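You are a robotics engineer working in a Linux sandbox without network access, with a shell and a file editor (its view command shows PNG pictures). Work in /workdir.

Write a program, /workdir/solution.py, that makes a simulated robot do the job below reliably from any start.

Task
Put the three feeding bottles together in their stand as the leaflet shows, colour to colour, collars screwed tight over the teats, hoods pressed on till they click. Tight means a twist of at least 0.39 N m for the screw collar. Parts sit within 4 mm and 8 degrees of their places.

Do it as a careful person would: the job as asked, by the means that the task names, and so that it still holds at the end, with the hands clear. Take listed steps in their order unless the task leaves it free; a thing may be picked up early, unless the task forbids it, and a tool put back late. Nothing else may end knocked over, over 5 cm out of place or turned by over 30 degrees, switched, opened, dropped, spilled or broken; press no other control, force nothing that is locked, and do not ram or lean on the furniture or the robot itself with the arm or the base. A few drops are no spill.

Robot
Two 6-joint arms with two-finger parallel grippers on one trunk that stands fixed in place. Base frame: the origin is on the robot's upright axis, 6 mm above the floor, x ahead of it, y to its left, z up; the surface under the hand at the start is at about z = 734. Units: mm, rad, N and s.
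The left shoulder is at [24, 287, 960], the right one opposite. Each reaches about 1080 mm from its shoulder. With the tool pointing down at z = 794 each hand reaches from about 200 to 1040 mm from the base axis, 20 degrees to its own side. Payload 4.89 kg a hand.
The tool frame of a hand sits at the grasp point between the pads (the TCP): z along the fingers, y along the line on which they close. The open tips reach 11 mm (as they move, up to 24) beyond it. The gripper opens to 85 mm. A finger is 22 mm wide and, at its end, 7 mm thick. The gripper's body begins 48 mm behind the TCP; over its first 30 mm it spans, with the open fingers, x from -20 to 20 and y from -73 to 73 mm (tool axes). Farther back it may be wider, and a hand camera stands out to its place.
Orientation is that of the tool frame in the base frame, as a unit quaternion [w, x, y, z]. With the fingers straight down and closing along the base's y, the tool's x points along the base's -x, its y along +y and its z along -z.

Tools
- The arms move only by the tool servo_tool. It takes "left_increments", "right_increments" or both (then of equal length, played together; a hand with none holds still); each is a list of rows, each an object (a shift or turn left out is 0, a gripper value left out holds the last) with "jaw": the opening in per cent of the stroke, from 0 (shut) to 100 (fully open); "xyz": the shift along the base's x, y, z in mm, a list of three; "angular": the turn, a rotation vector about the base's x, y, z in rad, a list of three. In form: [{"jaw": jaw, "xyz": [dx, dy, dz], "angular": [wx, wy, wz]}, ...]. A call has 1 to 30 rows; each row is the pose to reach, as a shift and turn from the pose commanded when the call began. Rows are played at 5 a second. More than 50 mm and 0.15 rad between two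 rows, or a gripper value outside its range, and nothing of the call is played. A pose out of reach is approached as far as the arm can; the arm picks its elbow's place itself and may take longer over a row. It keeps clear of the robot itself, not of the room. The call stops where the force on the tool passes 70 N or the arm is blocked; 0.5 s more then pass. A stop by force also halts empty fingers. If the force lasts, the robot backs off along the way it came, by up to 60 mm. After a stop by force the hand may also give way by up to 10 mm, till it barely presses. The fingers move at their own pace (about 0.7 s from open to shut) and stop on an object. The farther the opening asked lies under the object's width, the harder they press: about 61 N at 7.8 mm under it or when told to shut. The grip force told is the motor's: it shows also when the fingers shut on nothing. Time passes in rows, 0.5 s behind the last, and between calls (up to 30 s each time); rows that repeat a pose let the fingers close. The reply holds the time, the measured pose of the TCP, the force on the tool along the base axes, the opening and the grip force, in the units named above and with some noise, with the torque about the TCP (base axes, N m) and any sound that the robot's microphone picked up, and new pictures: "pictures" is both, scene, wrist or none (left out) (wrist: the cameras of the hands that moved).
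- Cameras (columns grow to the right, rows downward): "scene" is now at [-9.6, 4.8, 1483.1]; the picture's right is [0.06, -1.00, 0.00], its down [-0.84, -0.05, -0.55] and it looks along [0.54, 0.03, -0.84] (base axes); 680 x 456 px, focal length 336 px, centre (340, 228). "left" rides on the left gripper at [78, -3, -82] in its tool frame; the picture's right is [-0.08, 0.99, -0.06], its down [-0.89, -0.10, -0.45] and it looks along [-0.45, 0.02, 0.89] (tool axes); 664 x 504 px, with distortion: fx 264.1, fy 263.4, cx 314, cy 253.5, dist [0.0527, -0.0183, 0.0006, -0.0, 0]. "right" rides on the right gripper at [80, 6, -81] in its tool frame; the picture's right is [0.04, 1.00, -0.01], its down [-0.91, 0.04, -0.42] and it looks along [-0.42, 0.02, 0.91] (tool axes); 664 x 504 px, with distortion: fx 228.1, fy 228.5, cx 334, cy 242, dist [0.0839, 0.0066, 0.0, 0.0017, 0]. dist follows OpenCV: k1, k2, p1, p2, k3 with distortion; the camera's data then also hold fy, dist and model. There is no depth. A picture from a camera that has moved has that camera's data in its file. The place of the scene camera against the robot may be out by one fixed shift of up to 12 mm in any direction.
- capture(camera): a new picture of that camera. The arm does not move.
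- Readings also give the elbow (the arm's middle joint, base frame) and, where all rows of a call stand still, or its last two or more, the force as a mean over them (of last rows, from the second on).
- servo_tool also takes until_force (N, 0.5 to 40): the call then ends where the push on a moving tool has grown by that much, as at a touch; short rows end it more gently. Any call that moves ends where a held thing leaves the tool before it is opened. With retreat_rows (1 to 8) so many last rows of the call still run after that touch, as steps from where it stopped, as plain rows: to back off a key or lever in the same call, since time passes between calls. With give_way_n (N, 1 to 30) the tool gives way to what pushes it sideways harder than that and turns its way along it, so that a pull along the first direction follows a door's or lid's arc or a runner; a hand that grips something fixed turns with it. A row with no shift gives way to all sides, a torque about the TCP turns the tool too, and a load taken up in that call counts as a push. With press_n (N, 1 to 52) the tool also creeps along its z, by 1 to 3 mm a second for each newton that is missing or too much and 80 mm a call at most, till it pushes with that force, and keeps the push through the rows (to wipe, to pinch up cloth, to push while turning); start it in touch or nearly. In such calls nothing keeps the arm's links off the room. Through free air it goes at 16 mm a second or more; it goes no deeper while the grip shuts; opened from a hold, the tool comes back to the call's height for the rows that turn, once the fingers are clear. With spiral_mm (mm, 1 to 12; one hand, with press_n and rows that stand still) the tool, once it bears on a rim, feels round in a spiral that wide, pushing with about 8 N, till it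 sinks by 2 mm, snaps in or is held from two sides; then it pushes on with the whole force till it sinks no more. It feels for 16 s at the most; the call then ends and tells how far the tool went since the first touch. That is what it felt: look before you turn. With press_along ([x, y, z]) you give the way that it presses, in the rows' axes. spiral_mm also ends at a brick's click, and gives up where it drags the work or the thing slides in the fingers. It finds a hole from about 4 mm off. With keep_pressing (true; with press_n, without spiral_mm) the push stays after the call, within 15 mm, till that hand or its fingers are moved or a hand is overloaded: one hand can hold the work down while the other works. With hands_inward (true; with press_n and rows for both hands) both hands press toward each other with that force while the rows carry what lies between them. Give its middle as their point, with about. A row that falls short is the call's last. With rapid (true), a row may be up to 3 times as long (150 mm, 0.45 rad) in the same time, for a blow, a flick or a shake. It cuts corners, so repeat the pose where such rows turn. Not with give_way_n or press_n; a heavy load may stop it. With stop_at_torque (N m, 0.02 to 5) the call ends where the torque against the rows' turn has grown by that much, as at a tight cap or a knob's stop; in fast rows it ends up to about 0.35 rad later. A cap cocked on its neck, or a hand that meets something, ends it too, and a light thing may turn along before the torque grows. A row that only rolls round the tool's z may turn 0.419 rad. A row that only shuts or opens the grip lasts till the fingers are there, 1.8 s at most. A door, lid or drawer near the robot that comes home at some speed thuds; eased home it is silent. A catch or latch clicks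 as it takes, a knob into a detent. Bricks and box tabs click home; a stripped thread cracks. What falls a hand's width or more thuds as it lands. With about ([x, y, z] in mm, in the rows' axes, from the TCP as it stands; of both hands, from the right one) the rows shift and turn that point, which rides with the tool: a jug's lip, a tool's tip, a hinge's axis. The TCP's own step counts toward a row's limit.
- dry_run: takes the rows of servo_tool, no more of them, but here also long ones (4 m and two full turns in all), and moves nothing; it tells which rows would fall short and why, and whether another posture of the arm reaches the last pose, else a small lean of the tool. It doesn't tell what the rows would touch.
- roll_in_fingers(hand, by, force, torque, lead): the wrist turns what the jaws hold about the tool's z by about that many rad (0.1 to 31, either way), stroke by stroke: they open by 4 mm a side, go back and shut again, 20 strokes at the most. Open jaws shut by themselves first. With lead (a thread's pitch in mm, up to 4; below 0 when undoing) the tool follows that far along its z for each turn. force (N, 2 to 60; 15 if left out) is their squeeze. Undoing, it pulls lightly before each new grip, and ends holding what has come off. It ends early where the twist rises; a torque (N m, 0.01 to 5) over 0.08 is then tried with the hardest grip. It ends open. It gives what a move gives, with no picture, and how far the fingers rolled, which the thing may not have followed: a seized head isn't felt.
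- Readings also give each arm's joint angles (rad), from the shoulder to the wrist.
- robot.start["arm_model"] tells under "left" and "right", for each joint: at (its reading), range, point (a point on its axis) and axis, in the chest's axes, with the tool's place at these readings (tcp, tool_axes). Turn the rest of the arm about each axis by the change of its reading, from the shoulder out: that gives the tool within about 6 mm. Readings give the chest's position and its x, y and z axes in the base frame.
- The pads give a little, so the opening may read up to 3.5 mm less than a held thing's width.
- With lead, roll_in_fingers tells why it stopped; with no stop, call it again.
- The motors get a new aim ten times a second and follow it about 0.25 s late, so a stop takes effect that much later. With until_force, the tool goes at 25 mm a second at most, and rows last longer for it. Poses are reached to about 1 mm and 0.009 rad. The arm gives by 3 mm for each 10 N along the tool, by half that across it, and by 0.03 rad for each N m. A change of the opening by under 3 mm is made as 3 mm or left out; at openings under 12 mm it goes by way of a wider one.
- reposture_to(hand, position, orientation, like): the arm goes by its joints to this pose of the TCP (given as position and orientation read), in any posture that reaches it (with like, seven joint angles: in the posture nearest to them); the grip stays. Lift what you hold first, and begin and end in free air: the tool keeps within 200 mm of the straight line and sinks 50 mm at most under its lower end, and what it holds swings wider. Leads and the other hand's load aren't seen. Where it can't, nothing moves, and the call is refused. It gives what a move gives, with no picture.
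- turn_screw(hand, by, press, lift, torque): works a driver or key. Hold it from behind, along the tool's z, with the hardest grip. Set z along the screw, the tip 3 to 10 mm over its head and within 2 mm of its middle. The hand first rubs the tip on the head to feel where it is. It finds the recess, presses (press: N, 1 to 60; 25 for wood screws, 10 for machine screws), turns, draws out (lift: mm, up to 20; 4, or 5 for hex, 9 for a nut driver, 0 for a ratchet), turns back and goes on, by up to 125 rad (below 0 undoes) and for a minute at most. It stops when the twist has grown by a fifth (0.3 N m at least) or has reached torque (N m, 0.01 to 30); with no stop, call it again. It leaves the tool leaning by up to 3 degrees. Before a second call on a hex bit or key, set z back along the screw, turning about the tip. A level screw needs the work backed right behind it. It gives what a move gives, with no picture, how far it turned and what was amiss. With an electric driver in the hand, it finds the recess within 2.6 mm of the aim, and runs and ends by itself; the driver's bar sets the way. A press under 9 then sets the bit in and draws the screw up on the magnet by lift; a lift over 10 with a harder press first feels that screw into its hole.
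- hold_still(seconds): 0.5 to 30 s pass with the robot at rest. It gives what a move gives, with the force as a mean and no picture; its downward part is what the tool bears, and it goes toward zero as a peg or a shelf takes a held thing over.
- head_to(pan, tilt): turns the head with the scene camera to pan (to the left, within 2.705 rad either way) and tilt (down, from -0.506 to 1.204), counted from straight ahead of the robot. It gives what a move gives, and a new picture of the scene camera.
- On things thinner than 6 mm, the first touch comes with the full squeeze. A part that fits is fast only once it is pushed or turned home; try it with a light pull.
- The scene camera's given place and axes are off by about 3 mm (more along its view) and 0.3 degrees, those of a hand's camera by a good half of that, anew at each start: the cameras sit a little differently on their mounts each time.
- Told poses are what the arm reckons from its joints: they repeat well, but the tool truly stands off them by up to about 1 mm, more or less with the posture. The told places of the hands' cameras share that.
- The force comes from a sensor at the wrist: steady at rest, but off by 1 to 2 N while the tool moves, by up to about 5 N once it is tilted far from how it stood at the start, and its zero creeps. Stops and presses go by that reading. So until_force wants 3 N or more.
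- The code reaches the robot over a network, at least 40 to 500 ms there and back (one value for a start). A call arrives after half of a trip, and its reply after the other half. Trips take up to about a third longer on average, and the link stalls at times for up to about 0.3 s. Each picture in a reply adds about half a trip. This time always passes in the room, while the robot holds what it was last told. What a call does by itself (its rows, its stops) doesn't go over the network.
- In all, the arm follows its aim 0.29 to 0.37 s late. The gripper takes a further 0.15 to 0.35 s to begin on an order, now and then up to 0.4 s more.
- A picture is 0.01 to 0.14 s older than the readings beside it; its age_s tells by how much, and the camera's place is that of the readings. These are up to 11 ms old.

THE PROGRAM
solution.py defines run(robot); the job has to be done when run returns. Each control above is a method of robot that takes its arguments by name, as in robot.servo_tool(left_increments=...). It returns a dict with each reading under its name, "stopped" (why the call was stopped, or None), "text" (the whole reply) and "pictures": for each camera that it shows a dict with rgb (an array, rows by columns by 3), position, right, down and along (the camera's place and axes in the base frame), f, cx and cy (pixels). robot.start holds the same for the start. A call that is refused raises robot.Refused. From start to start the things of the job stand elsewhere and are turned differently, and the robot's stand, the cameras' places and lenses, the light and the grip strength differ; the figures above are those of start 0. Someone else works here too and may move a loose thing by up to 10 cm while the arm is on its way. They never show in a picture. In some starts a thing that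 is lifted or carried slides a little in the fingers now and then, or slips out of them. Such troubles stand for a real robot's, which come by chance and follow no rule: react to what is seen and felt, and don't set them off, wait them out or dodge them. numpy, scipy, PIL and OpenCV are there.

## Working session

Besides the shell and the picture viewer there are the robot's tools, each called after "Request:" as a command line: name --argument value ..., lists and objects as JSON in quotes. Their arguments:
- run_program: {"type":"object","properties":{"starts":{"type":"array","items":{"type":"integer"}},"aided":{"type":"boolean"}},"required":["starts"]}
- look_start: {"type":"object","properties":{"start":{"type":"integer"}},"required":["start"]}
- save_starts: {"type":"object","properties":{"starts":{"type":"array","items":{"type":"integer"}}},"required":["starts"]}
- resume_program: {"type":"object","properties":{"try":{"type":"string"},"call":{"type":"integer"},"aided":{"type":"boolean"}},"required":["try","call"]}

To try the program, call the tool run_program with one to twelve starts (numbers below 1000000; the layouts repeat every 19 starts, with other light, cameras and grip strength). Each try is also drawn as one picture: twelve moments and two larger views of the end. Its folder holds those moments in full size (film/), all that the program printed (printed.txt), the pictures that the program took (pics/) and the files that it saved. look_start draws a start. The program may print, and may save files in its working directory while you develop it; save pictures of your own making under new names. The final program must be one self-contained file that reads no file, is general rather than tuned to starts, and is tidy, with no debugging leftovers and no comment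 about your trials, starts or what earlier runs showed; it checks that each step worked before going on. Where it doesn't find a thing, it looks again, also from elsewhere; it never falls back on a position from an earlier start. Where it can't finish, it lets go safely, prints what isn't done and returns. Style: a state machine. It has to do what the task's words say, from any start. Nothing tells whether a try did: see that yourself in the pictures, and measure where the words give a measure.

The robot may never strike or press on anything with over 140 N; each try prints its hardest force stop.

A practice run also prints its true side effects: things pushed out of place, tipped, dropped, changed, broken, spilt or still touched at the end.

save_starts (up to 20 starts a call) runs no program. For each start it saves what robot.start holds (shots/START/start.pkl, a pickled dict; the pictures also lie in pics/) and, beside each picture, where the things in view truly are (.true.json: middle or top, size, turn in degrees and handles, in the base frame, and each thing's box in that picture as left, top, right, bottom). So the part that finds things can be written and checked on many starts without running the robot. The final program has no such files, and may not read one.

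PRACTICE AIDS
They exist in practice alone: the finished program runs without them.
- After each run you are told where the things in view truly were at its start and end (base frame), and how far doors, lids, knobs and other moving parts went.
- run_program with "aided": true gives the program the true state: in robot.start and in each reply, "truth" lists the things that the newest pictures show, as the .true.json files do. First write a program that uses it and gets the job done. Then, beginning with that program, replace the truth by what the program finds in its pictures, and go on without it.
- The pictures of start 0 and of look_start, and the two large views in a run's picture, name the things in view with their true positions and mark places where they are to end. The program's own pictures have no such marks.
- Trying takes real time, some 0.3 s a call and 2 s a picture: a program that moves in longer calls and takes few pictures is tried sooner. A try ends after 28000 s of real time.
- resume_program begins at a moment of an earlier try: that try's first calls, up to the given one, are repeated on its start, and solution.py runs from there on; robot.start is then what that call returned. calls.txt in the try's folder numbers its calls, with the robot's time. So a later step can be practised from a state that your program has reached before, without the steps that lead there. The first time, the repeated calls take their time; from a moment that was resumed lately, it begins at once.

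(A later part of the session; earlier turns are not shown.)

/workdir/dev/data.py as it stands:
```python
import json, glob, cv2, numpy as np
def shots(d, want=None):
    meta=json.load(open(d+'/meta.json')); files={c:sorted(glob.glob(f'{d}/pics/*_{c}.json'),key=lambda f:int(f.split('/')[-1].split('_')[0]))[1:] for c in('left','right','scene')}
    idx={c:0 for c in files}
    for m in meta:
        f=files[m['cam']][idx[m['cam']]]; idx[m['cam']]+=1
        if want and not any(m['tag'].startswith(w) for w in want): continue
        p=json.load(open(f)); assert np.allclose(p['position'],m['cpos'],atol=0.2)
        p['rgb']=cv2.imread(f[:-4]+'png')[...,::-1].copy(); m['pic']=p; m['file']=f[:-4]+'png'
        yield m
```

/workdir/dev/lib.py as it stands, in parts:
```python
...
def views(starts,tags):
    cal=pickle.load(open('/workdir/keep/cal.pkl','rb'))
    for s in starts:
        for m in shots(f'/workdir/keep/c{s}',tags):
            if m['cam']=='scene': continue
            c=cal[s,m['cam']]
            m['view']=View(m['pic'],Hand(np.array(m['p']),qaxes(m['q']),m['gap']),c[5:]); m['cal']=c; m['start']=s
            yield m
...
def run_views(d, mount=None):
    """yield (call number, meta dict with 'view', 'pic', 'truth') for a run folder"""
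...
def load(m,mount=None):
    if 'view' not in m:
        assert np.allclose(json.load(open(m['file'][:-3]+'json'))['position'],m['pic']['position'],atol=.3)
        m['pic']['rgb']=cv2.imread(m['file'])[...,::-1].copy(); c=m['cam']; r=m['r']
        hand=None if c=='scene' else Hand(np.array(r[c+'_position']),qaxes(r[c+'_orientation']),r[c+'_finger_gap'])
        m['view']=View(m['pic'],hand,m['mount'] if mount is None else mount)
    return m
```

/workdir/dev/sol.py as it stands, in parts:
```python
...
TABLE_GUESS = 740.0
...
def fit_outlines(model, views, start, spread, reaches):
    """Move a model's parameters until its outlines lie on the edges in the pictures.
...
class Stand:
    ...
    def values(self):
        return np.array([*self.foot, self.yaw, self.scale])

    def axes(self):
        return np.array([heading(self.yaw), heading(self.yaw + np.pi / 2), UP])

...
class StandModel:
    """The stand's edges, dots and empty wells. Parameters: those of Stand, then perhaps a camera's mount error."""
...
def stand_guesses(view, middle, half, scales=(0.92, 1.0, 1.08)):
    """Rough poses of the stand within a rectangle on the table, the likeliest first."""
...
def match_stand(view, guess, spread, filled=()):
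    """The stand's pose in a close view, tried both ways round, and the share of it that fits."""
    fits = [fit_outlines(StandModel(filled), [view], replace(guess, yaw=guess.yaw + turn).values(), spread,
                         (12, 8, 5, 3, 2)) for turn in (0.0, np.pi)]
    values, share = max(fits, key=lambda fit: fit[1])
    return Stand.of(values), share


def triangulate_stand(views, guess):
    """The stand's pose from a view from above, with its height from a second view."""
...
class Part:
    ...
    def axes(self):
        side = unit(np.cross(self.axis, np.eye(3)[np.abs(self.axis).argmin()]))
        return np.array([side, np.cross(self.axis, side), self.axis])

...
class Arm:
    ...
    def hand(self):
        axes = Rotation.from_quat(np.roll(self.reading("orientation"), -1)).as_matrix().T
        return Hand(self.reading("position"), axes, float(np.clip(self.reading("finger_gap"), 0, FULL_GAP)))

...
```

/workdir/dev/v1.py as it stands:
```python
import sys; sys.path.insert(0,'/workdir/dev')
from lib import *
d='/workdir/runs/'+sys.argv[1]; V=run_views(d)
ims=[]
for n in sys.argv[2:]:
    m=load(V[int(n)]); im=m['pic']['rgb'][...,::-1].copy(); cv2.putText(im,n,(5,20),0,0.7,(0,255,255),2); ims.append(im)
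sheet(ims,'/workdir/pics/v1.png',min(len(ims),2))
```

Request:
run_program --starts '[412,413,414,415,416,417,418,419,421,425,426,427]'

```text
start 412: the program ran to its end; ended at 1457 s after 509 calls; force stops 0; side effects: none; picture: runs/024_start412/film.png
truly, at the start (base frame, mm): bottle stand middle [563.0, 1.0, 747.0], turned -80.0 degrees; feeding bottle middle [610.0, 455.0, 781.0], turned 174.0 degrees; latex teat middle [607.0, -200.0, 756.0], turned 36.0 degrees; feeding bottle middle [746.0, 66.0, 781.0], turned 176.0 degrees; latex teat middle [390.0, 185.0, 756.0], turned -72.0 degrees; feeding bottle middle [451.0, 101.0, 781.0], turned -9.0 degrees; latex teat middle [526.0, 302.0, 756.0], turned -174.0 degrees; screw collar middle [681.0, -254.0, 744.0], turned 61.0 degrees; teat hood middle [432.0, -123.0, 756.0], turned 33.0 degrees; screw collar middle [718.0, -420.0, 744.0], turned -161.0 degrees; teat hood middle [447.0, -297.0, 756.0], turned 16.0 degrees; screw collar middle [506.0, -367.0, 744.0], turned 52.0 degrees; teat hood middle [578.0, 383.0, 756.0], turned 47.0 degrees; bottle leaflet middle [905.0, 92.0, 857.0], turned -90.0 degrees
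truly, at the end (base frame, mm): bottle stand middle [563.0, 1.0, 747.0], turned -80.0 degrees; feeding bottle middle [552.0, 92.0, 787.0], turned 146.0 degrees; feeding bottle middle [568.0, 3.0, 787.0], turned 154.0 degrees; feeding bottle middle [586.0, -90.0, 787.0], turned -6.0 degrees; screw collar middle [552.0, 92.0, 836.0], turned 170.0 degrees; teat hood middle [552.0, 92.0, 865.0], turned 74.0 degrees; screw collar middle [568.0, 3.0, 836.0], turned -41.0 degrees; teat hood middle [568.0, 3.0, 865.0], turned 49.0 degrees; screw collar middle [586.0, -90.0, 836.0], turned 175.0 degrees; teat hood middle [586.0, -90.0, 865.0], turned -3.0 degrees
pick: the fingers missed the bottle
Done.

start 413: the program ran to its end; ended at 1256 s after 519 calls; force stops 0; side effects: none; picture: runs/024_start413/film.png
truly, at the start (base frame, mm): bottle stand middle [450.0, -76.0, 759.0], turned 74.0 degrees; feeding bottle middle [646.0, 101.0, 792.0], turned -38.0 degrees; latex teat middle [402.0, 371.0, 768.0], turned -106.0 degrees; feeding bottle middle [432.0, 278.0, 792.0], turned -105.0 degrees; latex teat middle [635.0, -133.0, 768.0], turned -103.0 degrees; feeding bottle middle [485.0, 168.0, 792.0], turned -172.0 degrees; latex teat middle [362.0, -261.0, 768.0], turned 177.0 degrees; screw collar middle [706.0, -438.0, 756.0], turned -166.0 degrees; teat hood middle [578.0, -262.0, 768.0], turned 177.0 degrees; screw collar middle [429.0, -308.0, 756.0], turned -151.0 degrees; teat hood middle [703.0, 370.0, 768.0], turned 155.0 degrees; screw collar middle [359.0, -414.0, 756.0], turned -39.0 degrees; teat hood middle [562.0, 261.0, 768.0], turned 152.0 degrees; bottle leaflet middle [833.0, 26.0, 868.0], turned -103.0 degrees
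truly, at the end (base frame, mm): bottle stand middle [451.0, -77.0, 759.0], turned 74.0 degrees; feeding bottle middle [422.0, -162.0, 798.0], turned -74.0 degrees; feeding bottle middle [446.0, -76.0, 798.0], turned -146.0 degrees; feeding bottle middle [472.0, 11.0, 798.0], turned 143.0 degrees; screw collar middle [422.0, -162.0, 846.0], turned 87.0 degrees; teat hood middle [422.0, -162.0, 875.0], turned -154.0 degrees; screw collar middle [446.0, -76.0, 846.0], turned 69.0 degrees; teat hood middle [446.0, -76.0, 875.0], turned 79.0 degrees; screw collar middle [472.0, 11.0, 846.0], turned -157.0 degrees; teat hood middle [472.0, 11.0, 875.0], turned 136.0 degrees
Done.

start 414: the program ran to its end; ended at 1436 s after 584 calls; force stops 0; side effects: none; picture: runs/024_start414/film.png
truly, at the start (base frame, mm): bottle stand middle [383.0, 0.0, 747.0], turned 86.0 degrees; feeding bottle middle [627.0, 105.0, 778.0], turned 105.0 degrees; latex teat middle [500.0, -465.0, 756.0], turned 80.0 degrees; feeding bottle middle [449.0, 244.0, 778.0], turned 162.0 degrees; latex teat middle [540.0, 76.0, 756.0], turned 111.0 degrees; feeding bottle middle [438.0, 406.0, 778.0], turned 30.0 degrees; latex teat middle [691.0, -291.0, 756.0], turned 43.0 degrees; screw collar middle [428.0, -313.0, 745.0], turned 126.0 degrees; teat hood middle [367.0, 304.0, 756.0], turned 170.0 degrees; screw collar middle [549.0, -163.0, 745.0], turned -122.0 degrees; teat hood middle [521.0, 286.0, 756.0], turned -47.0 degrees; screw collar middle [541.0, -367.0, 745.0], turned 38.0 degrees; teat hood middle [519.0, -42.0, 756.0], turned -155.0 degrees; bottle leaflet middle [807.0, 74.0, 875.0], turned -82.0 degrees
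truly, at the end (base frame, mm): bottle stand middle [384.0, 0.0, 747.0], turned 86.0 degrees; feeding bottle middle [375.0, -83.0, 784.0], turned 79.0 degrees; feeding bottle middle [381.0, 1.0, 784.0], turned 99.0 degrees; feeding bottle middle [385.0, 84.0, 784.0], turned 2.0 degrees; screw collar middle [375.0, -83.0, 828.0], turned 155.0 degrees; teat hood middle [375.0, -83.0, 855.0], turned 122.0 degrees; screw collar middle [381.0, 1.0, 828.0], turned -118.0 degrees; teat hood middle [381.0, 1.0, 855.0], turned -50.0 degrees; screw collar middle [385.0, 84.0, 828.0], turned 85.0 degrees; teat hood middle [385.0, 84.0, 855.0], turned -142.0 degrees
pick: the fingers missed the bottle
Done.

start 415: the program ran to its end; ended at 1187 s after 558 calls; force stops 0; side effects: none; picture: runs/024_start415/film.png
truly, at the start (base frame, mm): bottle stand middle [441.0, 117.0, 752.0], turned -178.0 degrees; feeding bottle middle [330.0, 232.0, 784.0], turned 0.0 degrees; latex teat middle [434.0, 367.0, 761.0], turned -120.0 degrees; feeding bottle middle [596.0, 410.0, 784.0], turned 49.0 degrees; latex teat middle [441.0, -203.0, 761.0], turned -162.0 degrees; feeding bottle middle [535.0, 472.0, 784.0], turned 50.0 degrees; latex teat middle [650.0, -219.0, 761.0], turned -90.0 degrees; screw collar middle [311.0, -33.0, 749.0], turned -102.0 degrees; teat hood middle [520.0, 274.0, 761.0], turned -41.0 degrees; screw collar middle [515.0, -52.0, 749.0], turned -149.0 degrees; teat hood middle [372.0, 387.0, 761.0], turned 119.0 degrees; screw collar middle [499.0, -253.0, 749.0], turned 152.0 degrees; teat hood middle [456.0, 15.0, 761.0], turned -74.0 degrees; bottle leaflet middle [774.0, 99.0, 872.0], turned -74.0 degrees
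truly, at the end (base frame, mm): bottle stand middle [441.0, 116.0, 752.0], turned -178.0 degrees; feeding bottle middle [531.0, 116.0, 790.0], turned -9.0 degrees; feeding bottle middle [443.0, 111.0, 790.0], turned 14.0 degrees; feeding bottle middle [355.0, 108.0, 790.0], turned 1.0 degrees; screw collar middle [531.0, 116.0, 836.0], turned -115.0 degrees; teat hood middle [531.0, 116.0, 864.0], turned -60.0 degrees; screw collar middle [443.0, 111.0, 836.0], turned -149.0 degrees; teat hood middle [443.0, 111.0, 864.0], turned 84.0 degrees; screw collar middle [355.0, 108.0, 836.0], turned 134.0 degrees; teat hood middle [355.0, 108.0, 864.0], turned -154.0 degrees
Done.

start 416: the program ran to its end; ended at 2351 s after 713 calls; force stops 0; side effects: none; picture: runs/024_start416/film.png
truly, at the start (base frame, mm): bottle stand middle [472.0, -175.0, 757.0], turned -101.0 degrees; feeding bottle middle [550.0, 344.0, 792.0], turned 159.0 degrees; latex teat middle [628.0, 39.0, 766.0], turned -121.0 degrees; feeding bottle middle [578.0, 191.0, 792.0], turned 21.0 degrees; latex teat middle [507.0, 168.0, 766.0], turned -13.0 degrees; feeding bottle middle [696.0, 173.0, 792.0], turned 176.0 degrees; latex teat middle [680.0, -40.0, 766.0], turned 134.0 degrees; screw collar middle [563.0, -518.0, 754.0], turned 157.0 degrees; teat hood middle [554.0, 51.0, 766.0], turned 132.0 degrees; screw collar middle [421.0, 63.0, 754.0], turned -112.0 degrees; teat hood middle [636.0, -205.0, 766.0], turned 114.0 degrees; screw collar middle [462.0, -447.0, 754.0], turned -100.0 degrees; teat hood middle [625.0, -448.0, 766.0], turned -9.0 degrees; bottle leaflet middle [889.0, -4.0, 876.0], turned -84.0 degrees
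truly, at the end (base frame, mm): bottle stand middle [472.0, -175.0, 757.0], turned -101.0 degrees; feeding bottle middle [625.0, 144.0, 792.0], turned 159.0 degrees; latex teat middle [628.0, 39.0, 766.0], turned -121.0 degrees; feeding bottle middle [578.0, 115.0, 770.0], turned -116.0 degrees; latex teat middle [507.0, 168.0, 766.0], turned -13.0 degrees; feeding bottle middle [696.0, 173.0, 792.0], turned 176.0 degrees; latex teat middle [680.0, -40.0, 766.0], turned 134.0 degrees; screw collar middle [563.0, -518.0, 754.0], turned 157.0 degrees; teat hood middle [553.0, 46.0, 766.0], turned 132.0 degrees; screw collar middle [421.0, 63.0, 754.0], turned -112.0 degrees; teat hood middle [636.0, -205.0, 766.0], turned 114.0 degrees; screw collar middle [462.0, -447.0, 754.0], turned -100.0 degrees; teat hood middle [625.0, -448.0, 766.0], turned -9.0 degrees
pick: the fingers missed the bottle
pick: the fingers missed the bottle
pick: the fingers missed the bottle
pick: the fingers missed the bottle
pick: the fingers missed the bottle
pick: the fingers missed the bottle
pick: the fingers missed the bottle
pick: the fingers missed the bottle
pick: the fingers missed the bottle
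pick: the fingers missed the bottle
pick: the fingers missed the bottle
pick: the fingers missed the bottle
pick: the fingers missed the bottle
pick: the fingers missed the bottle
Not done: bottle (pink), bottle (blue), bottle (green), teat (pink), teat (blue), teat (green), collar (pink), collar (blue), collar (green), tighten (pink), tighten (blue), tighten (green), hood (pink), hood (blue), hood (green), click (pink), click (blue), click (green)

start 417: the program ran to its end; ended at 2247 s after 711 calls; force stops 0; side effects: none; picture: runs/024_start417/film.png
truly, at the start (base frame, mm): bottle stand middle [440.0, -61.0, 745.0], turned -87.0 degrees; feeding bottle middle [561.0, 213.0, 780.0], turned -25.0 degrees; latex teat middle [436.0, -425.0, 755.0], turned 177.0 degrees; feeding bottle middle [558.0, -58.0, 780.0], turned 163.0 degrees; latex teat middle [364.0, 162.0, 755.0], turned -6.0 degrees; feeding bottle middle [428.0, 260.0, 780.0], turned -27.0 degrees; latex teat middle [648.0, -355.0, 755.0], turned -13.0 degrees; screw collar middle [586.0, -139.0, 742.0], turned -32.0 degrees; teat hood middle [641.0, 81.0, 754.0], turned -168.0 degrees; screw collar middle [344.0, -138.0, 742.0], turned 61.0 degrees; teat hood middle [505.0, 361.0, 754.0], turned 165.0 degrees; screw collar middle [314.0, -374.0, 742.0], turned -163.0 degrees; teat hood middle [582.0, -254.0, 754.0], turned -89.0 degrees; bottle leaflet middle [816.0, -4.0, 860.0], turned -96.0 degrees
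truly, at the end (base frame, mm): bottle stand middle [440.0, -61.0, 745.0], turned -87.0 degrees; feeding bottle middle [561.0, 213.0, 780.0], turned -25.0 degrees; latex teat middle [436.0, -425.0, 755.0], turned 177.0 degrees; feeding bottle middle [558.0, -58.0, 780.0], turned 163.0 degrees; latex teat middle [364.0, 162.0, 755.0], turned -6.0 degrees; feeding bottle middle [428.0, 260.0, 780.0], turned -27.0 degrees; latex teat middle [648.0, -355.0, 755.0], turned -13.0 degrees; screw collar middle [586.0, -139.0, 742.0], turned -32.0 degrees; teat hood middle [641.0, 81.0, 754.0], turned -168.0 degrees; screw collar middle [344.0, -138.0, 742.0], turned 61.0 degrees; teat hood middle [505.0, 361.0, 754.0], turned 165.0 degrees; screw collar middle [314.0, -374.0, 742.0], turned -163.0 degrees; teat hood middle [582.0, -254.0, 754.0], turned -89.0 degrees
pick: the fingers missed the bottle
pick: the fingers missed the bottle
pick: the fingers missed the bottle
pick: the fingers missed the bottle
pick: the fingers missed the bottle
pick: the fingers missed the bottle
pick: the fingers missed the bottle
pick: the fingers missed the bottle
pick: the fingers missed the bottle
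pick: the fingers missed the bottle
pick: the fingers missed the bottle
pick: the fingers missed the bottle
pick: the fingers missed the bottle
pick: the fingers missed the bottle
Not done: bottle (pink), bottle (blue), bottle (green), teat (pink), teat (blue), teat (green), collar (pink), collar (blue), collar (green), tighten (pink), tighten (blue), tighten (green), hood (pink), hood (blue), hood (green), click (pink), click (blue), click (green)

start 418: the program ran to its end; ended at 1290 s after 538 calls; force stops 0; side effects: none; picture: runs/024_start418/film.png
truly, at the start (base frame, mm): bottle stand middle [534.0, 12.0, 748.0], turned 172.0 degrees; feeding bottle middle [672.0, 296.0, 782.0], turned -142.0 degrees; latex teat middle [550.0, 357.0, 757.0], turned -112.0 degrees; feeding bottle middle [339.0, 105.0, 782.0], turned 34.0 degrees; latex teat middle [301.0, -246.0, 757.0], turned 156.0 degrees; feeding bottle middle [439.0, 453.0, 782.0], turned -79.0 degrees; latex teat middle [424.0, 200.0, 757.0], turned -118.0 degrees; screw collar middle [291.0, -327.0, 745.0], turned -127.0 degrees; teat hood middle [617.0, 125.0, 757.0], turned -6.0 degrees; screw collar middle [552.0, -280.0, 745.0], turned 87.0 degrees; teat hood middle [414.0, -285.0, 757.0], turned -34.0 degrees; screw collar middle [580.0, -211.0, 745.0], turned 10.0 degrees; teat hood middle [408.0, -178.0, 757.0], turned 141.0 degrees; bottle leaflet middle [840.0, 25.0, 866.0], turned -105.0 degrees
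truly, at the end (base frame, mm): bottle stand middle [535.0, 12.0, 748.0], turned 172.0 degrees; feeding bottle middle [626.0, -7.0, 788.0], turned -171.0 degrees; latex teat middle [444.0, 19.0, 854.0], turned -147.0 degrees; feeding bottle middle [535.0, 7.0, 788.0], turned 30.0 degrees; latex teat middle [626.0, -6.0, 854.0], turned 143.0 degrees; feeding bottle middle [444.0, 19.0, 788.0], turned -130.0 degrees; latex teat middle [534.0, 7.0, 854.0], turned -137.0 degrees; screw collar middle [626.0, -7.0, 837.0], turned 143.0 degrees; teat hood middle [626.0, -7.0, 866.0], turned -22.0 degrees; screw collar middle [535.0, 7.0, 837.0], turned 19.0 degrees; teat hood middle [535.0, 7.0, 866.0], turned 3.0 degrees; screw collar middle [444.0, 19.0, 837.0], turned -85.0 degrees; teat hood middle [444.0, 19.0, 866.0], turned 141.0 degrees
Done.

start 419: the program ran to its end; ended at 1957 s after 606 calls; force stops 0; side effects: none; picture: runs/024_start419/film.png
truly, at the start (base frame, mm): bottle stand middle [446.0, 92.0, 760.0], turned 77.0 degrees; feeding bottle middle [389.0, 454.0, 794.0], turned 86.0 degrees; latex teat middle [609.0, 7.0, 770.0], turned -46.0 degrees; feeding bottle middle [648.0, 58.0, 794.0], turned 127.0 degrees; latex teat middle [331.0, 362.0, 770.0], turned 156.0 degrees; feeding bottle middle [503.0, 325.0, 794.0], turned -166.0 degrees; latex teat middle [458.0, -253.0, 770.0], turned -55.0 degrees; screw collar middle [646.0, -325.0, 758.0], turned 166.0 degrees; teat hood middle [699.0, 433.0, 770.0], turned -83.0 degrees; screw collar middle [553.0, -142.0, 758.0], turned 130.0 degrees; teat hood middle [330.0, 123.0, 770.0], turned -144.0 degrees; screw collar middle [339.0, -237.0, 758.0], turned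 126.0 degrees; teat hood middle [448.0, -342.0, 770.0], turned -4.0 degrees; bottle leaflet middle [813.0, 119.0, 884.0], turned -84.0 degrees
truly, at the end (base frame, mm): bottle stand middle [446.0, 92.0, 760.0], turned 77.0 degrees; feeding bottle middle [-53.0, 411.0, 33.0], turned -85.0 degrees; latex teat middle [609.0, 7.0, 770.0], turned -46.0 degrees; feeding bottle middle [439.0, 94.0, 801.0], turned 83.0 degrees; latex teat middle [331.0, 362.0, 770.0], turned 156.0 degrees; feeding bottle middle [461.0, 182.0, 801.0], turned -175.0 degrees; latex teat middle [458.0, -253.0, 770.0], turned -55.0 degrees; screw collar middle [646.0, -325.0, 758.0], turned 166.0 degrees; teat hood middle [699.0, 433.0, 770.0], turned -83.0 degrees; screw collar middle [553.0, -142.0, 758.0], turned 130.0 degrees; teat hood middle [330.0, 123.0, 770.0], turned -144.0 degrees; screw collar middle [339.0, -237.0, 758.0], turned 126.0 degrees; teat hood middle [448.0, -342.0, 770.0], turned -4.0 degrees
seat: a part slipped out of the fingers
choose: no bottle for the pink bottle is in sight and in reach
choose: no bottle for the pink bottle is in sight and in reach
choose: no bottle for the pink bottle is in sight and in reach
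choose: no bottle for the pink bottle is in sight and in reach
choose: no bottle for the pink bottle is in sight and in reach
choose: no bottle for the pink bottle is in sight and in reach
choose: no bottle for the pink bottle is in sight and in reach
choose: no bottle for the pink bottle is in sight and in reach
choose: no bottle for the pink bottle is in sight and in reach
choose: no bottle for the pink bottle is in sight and in reach
choose: no bottle for the pink bottle is in sight and in reach
choose: no bottle for the pink bottle is in sight and in reach
choose: no bottle for the pink bottle is in sight and in reach
Not done: bottle (pink), teat (pink), teat (blue), teat (green), collar (pink), collar (blue), collar (green), tighten (pink), tighten (blue), tighten (green), hood (pink), hood (blue), hood (green), click (pink), click (blue), click (green)

start 421: the program ran to its end; ended at 1215 s after 511 calls; force stops 0; side effects: none; picture: runs/024_start421/film.png
truly, at the start (base frame, mm): bottle stand middle [562.0, -122.0, 758.0], turned -43.0 degrees; feeding bottle middle [475.0, 310.0, 793.0], turned 0.0 degrees; latex teat middle [421.0, 153.0, 768.0], turned -149.0 degrees; feeding bottle middle [650.0, 335.0, 793.0], turned -18.0 degrees; latex teat middle [399.0, 18.0, 768.0], turned 3.0 degrees; feeding bottle middle [685.0, 70.0, 793.0], turned -169.0 degrees; latex teat middle [726.0, 208.0, 768.0], turned -48.0 degrees; screw collar middle [428.0, -299.0, 756.0], turned 140.0 degrees; teat hood middle [366.0, -438.0, 768.0], turned -15.0 degrees; screw collar middle [338.0, -296.0, 756.0], turned -51.0 degrees; teat hood middle [489.0, -556.0, 768.0], turned 143.0 degrees; screw collar middle [555.0, -369.0, 756.0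], turned 53.0 degrees; teat hood middle [514.0, 170.0, 768.0], turned 124.0 degrees; bottle leaflet middle [847.0, -181.0, 876.0], turned -104.0 degrees
truly, at the end (base frame, mm): bottle stand middle [562.0, -122.0, 758.0], turned -43.0 degrees; feeding bottle middle [497.0, -54.0, 800.0], turned -40.0 degrees; latex teat middle [637.0, -183.0, 867.0], turned 179.0 degrees; feeding bottle middle [566.0, -118.0, 800.0], turned -64.0 degrees; latex teat middle [566.0, -118.0, 867.0], turned -11.0 degrees; feeding bottle middle [636.0, -182.0, 800.0], turned 160.0 degrees; latex teat middle [496.0, -54.0, 867.0], turned -93.0 degrees; screw collar middle [497.0, -54.0, 850.0], turned -149.0 degrees; teat hood middle [497.0, -54.0, 880.0], turned 20.0 degrees; screw collar middle [566.0, -118.0, 850.0], turned 27.0 degrees; teat hood middle [566.0, -118.0, 880.0], turned 175.0 degrees; screw collar middle [636.0, -182.0, 850.0], turned 154.0 degrees; teat hood middle [636.0, -182.0, 880.0], turned 100.0 degrees
pick: the green hood is not where it was
Done.

start 425: the program ran to its end; ended at 1123 s after 497 calls; force stops 1, the hardest at 70 N; side effects: none; picture: runs/024_start425/film.png
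truly, at the start (base frame, mm): bottle stand middle [446.0, 81.0, 758.0], turned -76.0 degrees; feeding bottle middle [557.0, 323.0, 793.0], turned -61.0 degrees; latex teat middle [486.0, 451.0, 768.0], turned 32.0 degrees; feeding bottle middle [598.0, 194.0, 793.0], turned -19.0 degrees; latex teat middle [329.0, -124.0, 768.0], turned -55.0 degrees; feeding bottle middle [574.0, 115.0, 793.0], turned -142.0 degrees; latex teat middle [288.0, 161.0, 768.0], turned 117.0 degrees; screw collar middle [462.0, -298.0, 755.0], turned -141.0 degrees; teat hood middle [398.0, -171.0, 768.0], turned 34.0 degrees; screw collar middle [577.0, -222.0, 755.0], turned -12.0 degrees; teat hood middle [332.0, 256.0, 768.0], turned -63.0 degrees; screw collar middle [283.0, -34.0, 755.0], turned -72.0 degrees; teat hood middle [336.0, -365.0, 768.0], turned -82.0 degrees; bottle leaflet middle [789.0, 51.0, 875.0], turned -87.0 degrees
truly, at the end (base frame, mm): bottle stand middle [447.0, 83.0, 758.0], turned -76.0 degrees; feeding bottle middle [430.0, 176.0, 800.0], turned -63.0 degrees; feeding bottle middle [453.0, 86.0, 800.0], turned -83.0 degrees; latex teat middle [476.0, -9.0, 868.0], turned -12.0 degrees; feeding bottle middle [476.0, -8.0, 800.0], turned -152.0 degrees; screw collar middle [430.0, 176.0, 851.0], turned -137.0 degrees; teat hood middle [430.0, 176.0, 881.0], turned 70.0 degrees; screw collar middle [453.0, 86.0, 850.0], turned -13.0 degrees; teat hood middle [453.0, 86.0, 881.0], turned -79.0 degrees; screw collar middle [476.0, -8.0, 851.0], turned -48.0 degrees; teat hood middle [476.0, -8.0, 881.0], turned -8.0 degrees
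pick: the green bottle is not where it was
Done.

start 426: the program ran to its end; ended at 1367 s after 538 calls; force stops 0; side effects: none; picture: runs/024_start426/film.png
truly, at the start (base frame, mm): bottle stand middle [656.0, -30.0, 758.0], turned -84.0 degrees; feeding bottle middle [492.0, 143.0, 790.0], turned 89.0 degrees; latex teat middle [503.0, -264.0, 767.0], turned 103.0 degrees; feeding bottle middle [543.0, 319.0, 790.0], turned 58.0 degrees; latex teat middle [433.0, 176.0, 767.0], turned 63.0 degrees; feeding bottle middle [419.0, -117.0, 790.0], turned -124.0 degrees; latex teat middle [474.0, -41.0, 767.0], turned -63.0 degrees; screw collar middle [623.0, -431.0, 755.0], turned -33.0 degrees; teat hood middle [410.0, -290.0, 766.0], turned -157.0 degrees; screw collar middle [493.0, -534.0, 755.0], turned -164.0 degrees; teat hood middle [491.0, 218.0, 766.0], turned -32.0 degrees; screw collar middle [466.0, -342.0, 755.0], turned 7.0 degrees; teat hood middle [661.0, -283.0, 766.0], turned 92.0 degrees; bottle leaflet middle [917.0, -134.0, 880.0], turned -99.0 degrees
truly, at the end (base frame, mm): bottle stand middle [659.0, -29.0, 758.0], turned -84.0 degrees; feeding bottle middle [655.0, 59.0, 796.0], turned 84.0 degrees; feeding bottle middle [665.0, -28.0, 796.0], turned 22.0 degrees; latex teat middle [664.0, -28.0, 859.0], turned 15.0 degrees; feeding bottle middle [674.0, -115.0, 796.0], turned -120.0 degrees; latex teat middle [673.0, -115.0, 859.0], turned -75.0 degrees; screw collar middle [655.0, 59.0, 842.0], turned -47.0 degrees; teat hood middle [655.0, 59.0, 870.0], turned -127.0 degrees; screw collar middle [665.0, -28.0, 843.0], turned -126.0 degrees; teat hood middle [665.0, -28.0, 870.0], turned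 -26.0 degrees; screw collar middle [674.0, -115.0, 842.0], turned -1.0 degrees; teat hood middle [674.0, -115.0, 870.0], turned 121.0 degrees
Done.

start 427: the program ran to its end; ended at 1063 s after 491 calls; force stops 0; side effects: none; picture: runs/024_start427/film.png
truly, at the start (base frame, mm): bottle stand middle [628.0, 19.0, 759.0], turned -77.0 degrees; feeding bottle middle [682.0, 325.0, 793.0], turned 92.0 degrees; latex teat middle [510.0, 19.0, 769.0], turned 23.0 degrees; feeding bottle middle [522.0, 277.0, 793.0], turned 135.0 degrees; latex teat middle [441.0, 312.0, 769.0], turned -2.0 degrees; feeding bottle middle [489.0, 102.0, 793.0], turned 26.0 degrees; latex teat middle [700.0, 178.0, 769.0], turned 25.0 degrees; screw collar middle [633.0, -454.0, 757.0], turned 24.0 degrees; teat hood middle [623.0, -265.0, 768.0], turned 146.0 degrees; screw collar middle [694.0, -179.0, 757.0], turned 107.0 degrees; teat hood middle [506.0, -91.0, 768.0], turned 41.0 degrees; screw collar middle [822.0, -114.0, 757.0], turned -165.0 degrees; teat hood middle [528.0, -311.0, 768.0], turned 61.0 degrees; bottle leaflet middle [984.0, -3.0, 883.0], turned -67.0 degrees
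truly, at the end (base frame, mm): bottle stand middle [629.0, 19.0, 759.0], turned -77.0 degrees; feeding bottle middle [613.0, 111.0, 800.0], turned 60.0 degrees; latex teat middle [658.0, -69.0, 866.0], turned 19.0 degrees; feeding bottle middle [634.0, 21.0, 800.0], turned 103.0 degrees; feeding bottle middle [657.0, -69.0, 800.0], turned 8.0 degrees; latex teat middle [634.0, 21.0, 866.0], turned 4.0 degrees; screw collar middle [613.0, 111.0, 849.0], turned 92.0 degrees; teat hood middle [613.0, 111.0, 878.0], turned -179.0 degrees; screw collar middle [634.0, 21.0, 849.0], turned 137.0 degrees; teat hood middle [634.0, 21.0, 878.0], turned 84.0 degrees; screw collar middle [657.0, -69.0, 849.0], turned -122.0 degrees; teat hood middle [657.0, -69.0, 878.0], turned 96.0 degrees
Done.
```

```bash
cd /workdir; for s in 412 414 416 417; do echo == $s; grep -B3 "missed the" runs/024_start$s/log.txt | cut -c1-200 | head -8; done; grep -h " jaw " runs/024_start412/log.txt | awk '{print $(NF-3), $(NF-2)}' | tr '\n' ';' | cut -c1-900; echo; echo == 419; grep -B14 -A3 "slipped out" runs/024_start419/log.txt | cut -c1-260
```

```text
== 412
65 t196    . l 3   [746.6  67.  867.5] F [-0.5  0.3 -0.3] Tz -0.01 g 69.1 0.0 j7 0.038
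66 t199    . l 7  {'until_force': 6.0} [746.2  66.8 835.6] F [-0.6 -0.7  0.7] Tz -0.01 g 69.1 0.1 j7 0.038
67 t201    . l 1 jaw  [746.4  66.9 835.6] F [-0.8 -0.7  0.4] Tz -0.01 g 0.0 23.3 j7 0.038
67 t201 !! SETBACK the fingers missed the bottle
== 414
64 t200    . l 3   [626.9 104.8 860. ] F [0.1 0.1 0.5] Tz 0.04 g 64.5 0.1 j7 0.038
65 t202    . l 7  {'until_force': 6.0} [627.  104.6 828.4] F [0.1 0.  0.7] Tz 0.02 g 64.5 0.1 j7 0.038
66 t204    . l 1 jaw  [627.  104.6 828.4] F [ 0.3 -0.1  0.6] Tz 0.03 g 0.0 46.5 j7 0.038
66 t204 !! SETBACK the fingers missed the bottle
== 416
63 t211    . l 3   [693.5 173.1 913.9] F [-0.2 -0.2  0.2] Tz 0.01 g 68.3 0.0 j7 -0.089
64 t213    . l 7  {'until_force': 6.0} [693.5 173.1 881.9] F [0.3 0.  0.1] Tz 0.0 g 68.3 0.1 j7 -0.089
65 t215    . l 1 jaw  [693.4 173.1 882. ] F [ 0.  -0.3  0.1] Tz 0.0 g 0.0 70.5 j7 -0.087
65 t215 !! SETBACK the fingers missed the bottle
--
111 t375    . l 3   [547.5 342.5 914.5] F [-0.3 -0.4  0.3] Tz 0.0 g 68.3 0.0 j7 -0.113
112 t377    . l 7  {'until_force': 6.0} [547.3 342.5 881.8] F [ 0.5 -0.3  0. ] Tz 0.02 g 68.3 0.0 j7 -0.113
113 t379    . l 1 jaw  [547.3 342.5 881.8] F [ 0.4 -0.1 -0.2] Tz 0.02 g 0.0 70.0 j7 -0.113
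== 417
63 t196    . l 3   [557.9 -60.7 901.5] F [0.2 0.2 0.1] Tz 0.01 g 68.4 0.0 j7 0.054
64 t198    . l 8  {'until_force': 6.0} [557.7 -60.5 862.2] F [-0.1 -0.1  0.2] Tz 0.01 g 68.4 0.1 j7 0.054
65 t200    . l 1 jaw  [557.7 -60.5 862.2] F [0.3 0.2 0.2] Tz 0.02 g 0.0 29.1 j7 0.054
65 t200 !! SETBACK the fingers missed the bottle
--
111 t353    . l 5   [557.8 -58.8 899.8] F [0.3 0.  0. ] Tz 0.03 g 68.8 0.1 j7 -0.475
112 t356    . l 8  {'until_force': 6.0} [558.1 -58.5 860.5] F [ 0.5 -0.1  0.3] Tz 0.03 g 68.8 0.1 j7 -0.473
113 t357    . l 1 jaw  [558.  -58.5 860.5] F [ 0.4 -0.2  0.5] Tz 0.03 g 0.0 30.5 j7 -0.476
69.1 0.0;41.3 32.6;69.1 0.2;0.0 23.3;14.1 0.1;70.1 0.1;41.3 32.6;69.1 0.2;41.6 32.2;69.4 0.0;54.4 0.0;33.6 0.1;19.5 14.2;54.7 0.0;33.6 0.1;19.5 13.7;54.7 0.0;33.6 0.0;19.5 13.6;54.4 0.0;68.5 0.0;54.7 33.1;68.8 0.1;54.7 32.5;68.8 0.0;54.7 32.9;68.8 0.0;68.5 0.1;53.1 32.6;54.7 32.4;68.8 0.1;53.8 32.4;68.8 0.1;54.7 32.9;68.8 0.1;54.1 32.3;69.1 0.0;54.7 32.8;68.8 0.0;54.4 32.0;68.5 0.0;54.4 32.5;68.8 0.0;54.7 32.7;68.8 0.1;69.1 0.0;54.4 32.6;54.7 32.8;68.8 0.1;54.1 32.7;69.1 0.0;54.7 32.4;68.8 0.1;54.4 32.5;68.5 0.0;54.4 32.4;68.5 0.0;54.7 33.2;68.8 0.0;54.1 32.9;68.5 0.1;54.7 32.9;69.1 0.0;69.1 0.3;54.1 33.2;54.7 32.3;68.8 0.0;54.1 32.7;69.1 0.1;55.0 32.4;69.1 0.0;54.1 32.7;69.1 0.1;54.7 33.0;69.1 0.0;54.4 32.5;68.5 0.0;54.7 32.6;68.8 0.0;54.7 32.6;68.8 0.0;67.8 0.0;54.1 32.7;67.5 0.1;53.8 32.9;67.5 0.2;53.1 32.0;67.2 0.0;

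== 419
41 t122    . l 1 jaw  [ 356.1  401.1 1036.5] F [-0.7  0.3  0.5] Tz 0.0 g 69.2 0.1 j7 -0.403
42 t125    . l 7   [439.2 484.  904.1] F [-0.6  0.1  0.6] Tz 0.01 g 69.2 0.0 j7 0.002
43 t126    . l 1  {'pictures': 'wrist'} [439.  483.8 904.1] F [-0.6 -0.1  0.6] Tz 0.01 g 69.2 0.0 j7 0.002
44 t128    . l 3   [375.9 447.5 904. ] F [-0.6  0.4  1. ] Tz -0.01 g 69.2 0.1 j7 0.002
45 t129    . l 1  {'pictures': 'wrist'} [376.1 447.5 904. ] F [-0.4  0.4  1.1] Tz 0.01 g 69.2 0.0 j7 0.002
45 t129 pose pink bottle [389.3 454.1 795.1] tilt 0.0  1.00
46 t131    . l 3   [388.2 453.7 880. ] F [-0.5 -0.2  0.7] Tz 0.01 g 69.2 0.0 j7 0.003
47 t133    . l 7  {'until_force': 6.0} [389.5 454.  848.5] F [-0.5  0.6  0.5] Tz 0.01 g 69.2 0.1 j7 0.005
48 t136    . l 1 jaw  [389.3 453.9 848.7] F [-0.2  0.2  1.2] Tz 0.01 g 41.2 62.2 j7 0.005
48 t136 gripped pitch 0 41.2 [  0.1   0.  102.3] [-0. -0. -1.]
49 t137    . l 2   [388.7 453.7 874. ] F [-0.5  0.1 -0.4] Tz -0.01 g 41.2 62.1 j7 0.005
49 t137 == SEAT bottle pink left
50 t140    . l 14   [422.1 248.7 970.2] F [0.  0.1 0.9] Tz -0.01 g 0.0 24.2 j7 0.148 heard: thud stopped in row 8 (left hand): the held thing left the tool; the commanded pose is now the measured one
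51 t141    . hold_still heard: thud, thud
51 t141 !! SETBACK a part slipped out of the fingers
51 t141 == RECOVER bottle pink left
52 t142    . l 1 jaw  [422.2 248.5 970. ] F [-0.1  0.7  0.8] Tz 0.0 g 14.0 0.0 j7 0.148
53 t145    . l 9   [ 419.5  560.3 1066.4] F [-0.5 -0.1  0.5] Tz -0.01 g 14.0 0.1 j7 -0.726
```

```bash
cd /workdir; for s in 412 414 416 417; do echo == $s; grep -v '    \. ' runs/024_start$s/log.txt | grep -v "teat\|collar\|hood" | cut -c1-170 | head -20; done
```

```text
== 412
0 t0 == FIND_STAND None None left
15 t41 calib right 0.93 [562.6   0.8 733.6] 1.023 [-1.1  2.2  6.7] []
27 t79 calib left 0.91 [563.1   0.9 733.4] 1.023 [-0.7  0.4 -0.9] []
27 t79 == SURVEY None None left
40 t112 found green bottle [450.8 101.8 782. ] tilt 0.0  0.87
40 t112 found blue bottle [746.6  64.9 782. ] tilt 0.0  0.85
40 t112 found pink bottle [610.6 456.4 782. ] tilt 0.0  0.84
40 t112 found 12 of 12 True
40 t112 == PICK bottle green left
46 t150 pose green bottle [451.8 101.4 782. ] tilt 0.0  0.95
49 t158 gripped pitch -0 41.3 [ -0.1   0.  102. ] [ 0. -0. -1.]
50 t160 == SEAT bottle green left
52 t164 stand [563.1   1.5 733.4] 0.82
52 t164 inhand (array([ 0.2,  0.2, -2.4]), 'pitch -0.5', '', '0.88')
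55 t173 slid False 0.78 
56 t178 lowered True [-0.5  0.3  2.2] 
60 t185 stand [563.2   1.7 733.4] 0.82
60 t185 locate green bottle [583.9 -87.9 788.2] tilt 0.0  shift [0.1 0.5 0. ] 0.89
60 t185 == PICK bottle blue left
64 t193 pose blue bottle [745.9  66.6 782. ] tilt 0.0  0.96
== 414
0 t0 == FIND_STAND None None left
15 t33 calib left 0.95 [383.3   0.8 733.9] 0.924 [-0.9  2.   4.3] []
26 t61 calib right 0.95 [383.4   0.5 733.9] 0.924 [ 1.4 -1.   0.2] []
26 t61 == SURVEY None None left
40 t92 found green bottle [437.9 407.  777.8] tilt 0.0  0.91
40 t92 found pink bottle [627.7 105.1 777.8] tilt 0.0  0.90
40 t92 found blue bottle [448.8 244.2 777.8] tilt 0.0  0.77
40 t92 found 12 of 12 False
57 t153 found green bottle [438.1 406.7 777.8] tilt 0.0  0.90
57 t153 found pink bottle [627.5 105.3 777.8] tilt 0.0  0.90
57 t153 found blue bottle [449.  244.1 777.8] tilt 0.0  0.80
57 t153 found 12 of 12 True
57 t153 == PICK bottle pink left
63 t198 pose pink bottle [627.3 104.7 777.8] tilt 0.0  0.99
66 t204 !! SETBACK the fingers missed the bottle
66 t204 == RECOVER bottle pink left
68 t210 == INSPECT bottle pink left
72 t219 stand [383.2   0.8 733.9] 0.9
72 t219 progress pink 0 -> 0 None
74 t222 stand [383.3   1.1 733.9] 0.94
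== 416
0 t0 == FIND_STAND None None left
15 t35 calib right 0.73 [ 471.1 -175.5  782.3] 0.997 [  3.9  14.6 -26. ] []
27 t68 calib left 0.7 [ 471.2 -175.6  782.2] 0.996 [ -0.   15.3 -26.6] []
27 t68 == SURVEY None None left
40 t97 found blue bottle [573.5 182.  829.5] tilt 0.0  0.78
40 t97 found green bottle [692.1 171.9 829.5] tilt 0.0  0.74
40 t97 found pink bottle [550.6 337.8 829.5] tilt 0.0  0.69
40 t97 found 12 of 12 False
57 t169 found blue bottle [573.6 182.  829.5] tilt 0.0  0.69
57 t169 found green bottle [695.8 166.4 829.5] tilt 0.0  0.63
57 t169 found 11 of 12 False
57 t169 == PICK bottle green left
62 t208 pose green bottle [693.6 173.5 829.5] tilt 0.0  0.60
65 t215 !! SETBACK the fingers missed the bottle
65 t215 == RECOVER bottle green left
67 t220 == INSPECT bottle green left
71 t233 stand [ 472.6 -174.1  782.2] 0.79
71 t233 progress pink 0 -> 0 None
73 t236 stand [ 472.3 -177.3  782.2] 0.72
73 t236 progress blue 0 -> 0 None
== 417
0 t0 == FIND_STAND None None left
15 t33 calib right 0.78 [440.2 -60.5 767.7] 1.005 [  2.6  10.4 -28. ] []
27 t64 calib left 0.75 [439.9 -61.4 767.5] 1.005 [ -2.9  10.4 -20.7] []
27 t64 == SURVEY None None left
40 t90 found blue bottle [554.2 -57.8 815.3] tilt 0.0  0.71
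40 t90 found green bottle [426.6 253.  815.3] tilt 0.0  0.71
40 t90 found pink bottle [556.2 212.2 815.3] tilt 0.0  0.69
40 t90 found 12 of 12 False
57 t157 found green bottle [426.3 252.7 815.3] tilt 0.0  0.74
57 t157 found blue bottle [555.3 -56.1 815.3] tilt 0.0  0.63
57 t157 found 11 of 12 False
57 t157 == PICK bottle blue left
62 t194 pose blue bottle [557.8 -60.3 809.7] tilt 0.0  0.64
65 t200 !! SETBACK the fingers missed the bottle
65 t200 == RECOVER bottle blue left
67 t206 == INSPECT bottle blue left
71 t215 stand [440.6 -60.2 767.5] 0.82
71 t215 progress pink 0 -> 0 None
73 t218 stand [440.7 -61.8 767.5] 0.81
73 t218 progress blue 0 -> 0 None
```

```bash
cd /workdir/dev; cat > t41.py <<'E'
from lib import *
for d in sys.argv[1:]:
    V=run_views('/workdir/runs/'+d); ms=list(V.values())
    scene=load(ms[0],np.zeros(6))['view']; views=[load(m,np.zeros(6))['view'] for m in ms[1:6]]
    g=stand_guesses(scene,np.array([620.,0,TABLE_GUESS]),(360,500))[0]
    print(d,[m['n'] for m in ms[:11]],'scene',g.values())
    gs=stand_guesses(views[0],g.foot,(120,120)); print(' view0',[x.values() for x in gs])
    st,sh=match_stand(views[0],gs[0],[20,20,0,.2,.1]); print(' match',st.values(),sh)
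    eye=views[0].position
    for k in np.linspace(.88,1.12,13):
        v,sh=fit_outlines(StandModel(),views[:2],[*eye+k*(st.foot-eye),st.yaw,k*st.scale],[5,5,5,.05,.03],(6,3)); print('  ',round(k,2),v,round(sh,2))
    s=triangulate_stand(views,g); print(' tri',s.values())
    print(' final',fit_outlines(StandModel(),views,[*s.values(),*np.zeros(6)],[10,10,10,.1,.05,2,2,3,.004,.004,.004],(8,5,3,2,2)))
    for v in views: print('   cam',v.position,v.axes[2], v.hand.pitch)
E
python3 t41.py 024_start416 024_start417 024_start412; python3 v1.py 024_start416 $(python3 - <<'E'
from lib import *
print(*list(run_views('/workdir/runs/024_start416'))[1:7])
E
)
```

```text
024_start416 [5, 7, 9, 11, 13, 15, 19, 21, 23, 25, 27] scene [ 464.   -172.    740.      1.4     1.08]
 view0 [array([ 472.  , -176.  ,  740.  ,    1.4 ,    1.08])]
 match [ 471.06 -177.95  740.      4.52    1.05] 0.9572953736654805
   0.88 [ 466.73 -178.51  763.32    4.52    0.96] 0.6
   0.9 [ 466.86 -178.48  762.48    4.52    0.97] 0.6
   0.92 [ 466.96 -178.45  761.9     4.52    0.97] 0.6
   0.94 [ 467.46 -178.35  759.1     4.52    0.98] 0.59
   0.96 [ 471.53 -177.86  736.79    4.52    1.06] 0.59
   0.98 [ 471.48 -177.79  736.13    4.52    1.06] 0.6
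   1.0 [ 471.15 -177.7   735.65    4.52    1.06] 0.56
   1.02 [ 471.12 -177.69  735.43    4.52    1.07] 0.56
   1.04 [ 471.41 -177.77  735.34    4.52    1.07] 0.6
   1.06 [ 471.77 -177.84  735.29    4.52    1.07] 0.6
   1.08 [ 472.61 -177.78  731.04    4.53    1.08] 0.57
   1.1 [ 474.52 -177.57  720.85    4.53    1.12] 0.56
   1.12 [ 476.76 -177.25  709.04    4.53    1.16] 0.55
 tri [ 466.73 -178.51  763.32    4.52    0.96]
 final (array([ 471.1 , -175.51,  782.34,    4.53,    1.  ,    3.89,   14.57,  -25.96,   -0.  ,    0.01,   -0.  ]), 0.733596837944664)
   cam [ 417.1 -184.7 1027.7] [ 0.41  0.17 -0.9 ] -0.0025079082800996875
   cam [ 448.  -126.8  957.9] [ 0.19 -0.39 -0.9 ] -0.0048926176728705615
   cam [ 289.8 -219.2  909.9] [ 0.77  0.27 -0.58] 0.4951235963613121
   cam [ 473.4 -219.8  957.3] [-0.14  0.42 -0.9 ] 0.002816225827679435
   cam [ 511.5 -180.5  987.7] [-0.44  0.02 -0.9 ] -0.0036235927904117006
024_start417 [5, 7, 9, 11, 13, 15, 19, 21, 23, 25, 27] scene [440.   -44.   740.     1.66   1.08]
 view0 [array([440.  , -64.  , 740.  ,   1.66,   1.  ])]
 match [440.35 -62.2  740.     4.77   1.  ] 0.9537366548042705
   0.88 [438.51 -62.45 752.72   4.77   0.96] 0.6
   0.9 [438.59 -62.44 752.08   4.77   0.96] 0.6
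   0.92 [438.64 -62.43 751.6    4.77   0.96] 0.6
   0.94 [438.81 -62.33 750.08   4.77   0.97] 0.61
   0.96 [440.14 -62.07 740.63   4.77   1.  ] 0.55
   0.98 [440.37 -62.17 732.75   4.78   1.03] 0.54
   1.0 [440.22 -62.2  732.42   4.77   1.03] 0.54
   1.02 [440.15 -62.23 732.19   4.77   1.03] 0.52
   1.04 [440.15 -62.26 731.96   4.77   1.03] 0.52
   1.06 [440.33 -62.29 731.8    4.78   1.03] 0.52
   1.08 [440.56 -62.29 731.66   4.78   1.03] 0.54
   1.1 [441.6  -62.24 731.05   4.77   1.03] 0.6
   1.12 [444.19 -61.78 714.9    4.77   1.09] 0.52
 tri [438.81 -62.33 750.08   4.77   0.97]
 final (array([440.24, -60.48, 767.67,   4.77,   1.01,   2.58,  10.4 , -28.01,  -0.01,   0.  ,  -0.  ]), 0.7761081893313299)
   cam [ 396.6  -67.4 1026.7] [ 0.32  0.24 -0.92] -0.0003717226777483587
   cam [414.1  -3.  956.8] [ 0.26 -0.3  -0.92] -0.0009344258263355875
   cam [ 282.5 -133.3  908.6] [ 0.66  0.43 -0.62] 0.5018253728632913
   cam [460.1 -89.1 956.7] [-0.21  0.34 -0.92] 0.005508451891105328
   cam [488.9 -42.6 987.3] [-0.39 -0.07 -0.92] -0.00016006450462893103
024_start412 [5, 7, 9, 11, 13, 15, 19, 21, 23, 25, 27] scene [560.    -4.   740.     1.75   1.08]
 view0 [array([556.  ,   0.  , 740.  ,   1.75,   1.  ])]
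 match [557.22  -0.77 740.     4.89   1.02] 0.9323843416370107
   0.88 [553.94  -3.1  766.22   4.89   0.92] 0.53
   0.9 [554.59  -2.64 761.08   4.89   0.94] 0.54
   0.92 [554.83  -2.48 759.14   4.89   0.95] 0.54
   0.94 [555.16  -2.27 756.42   4.89   0.96] 0.54
   0.96 [555.5   -2.04 753.67   4.89   0.97] 0.54
   0.98 [557.4   -0.66 738.46   4.89   1.02] 0.53
   1.0 [559.1    0.53 725.08   4.89   1.07] 0.59
   1.02 [559.18   0.59 724.45   4.89   1.07] 0.59
   1.04 [559.22   0.63 724.12   4.89   1.08] 0.58
   1.06 [560.14   1.27 716.99   4.89   1.1 ] 0.57
   1.08 [560.88   1.76 711.27   4.89   1.12] 0.58
   1.1 [561.4    2.06 707.43   4.89   1.14] 0.6
   1.12 [562.14   2.45 701.94   4.89   1.15] 0.65
 tri [562.14   2.45 701.94   4.89   1.15]
 final (array([562.64,   0.79, 733.57,   4.89,   1.02,  -1.08,   2.24,   6.73,  -0.  ,  -0.  ,  -0.  ]), 0.9348659003831418)
   cam [ 521.8  -25.8 1021.8] [ 0.3   0.24 -0.92] 0.0009595803687246143
   cam [535.6  32.5 952.3] [ 0.26 -0.28 -0.92] -0.0009719306868548537
   cam [406.3 -86.5 907.3] [ 0.65  0.42 -0.63] 0.4979512199257276
   cam [578.7 -44.1 951.9] [-0.21  0.32 -0.92] 0.004442979327812249
   cam [604.1  -1.1 982. ] [-0.37 -0.08 -0.92] 0.0019990318035527405
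```

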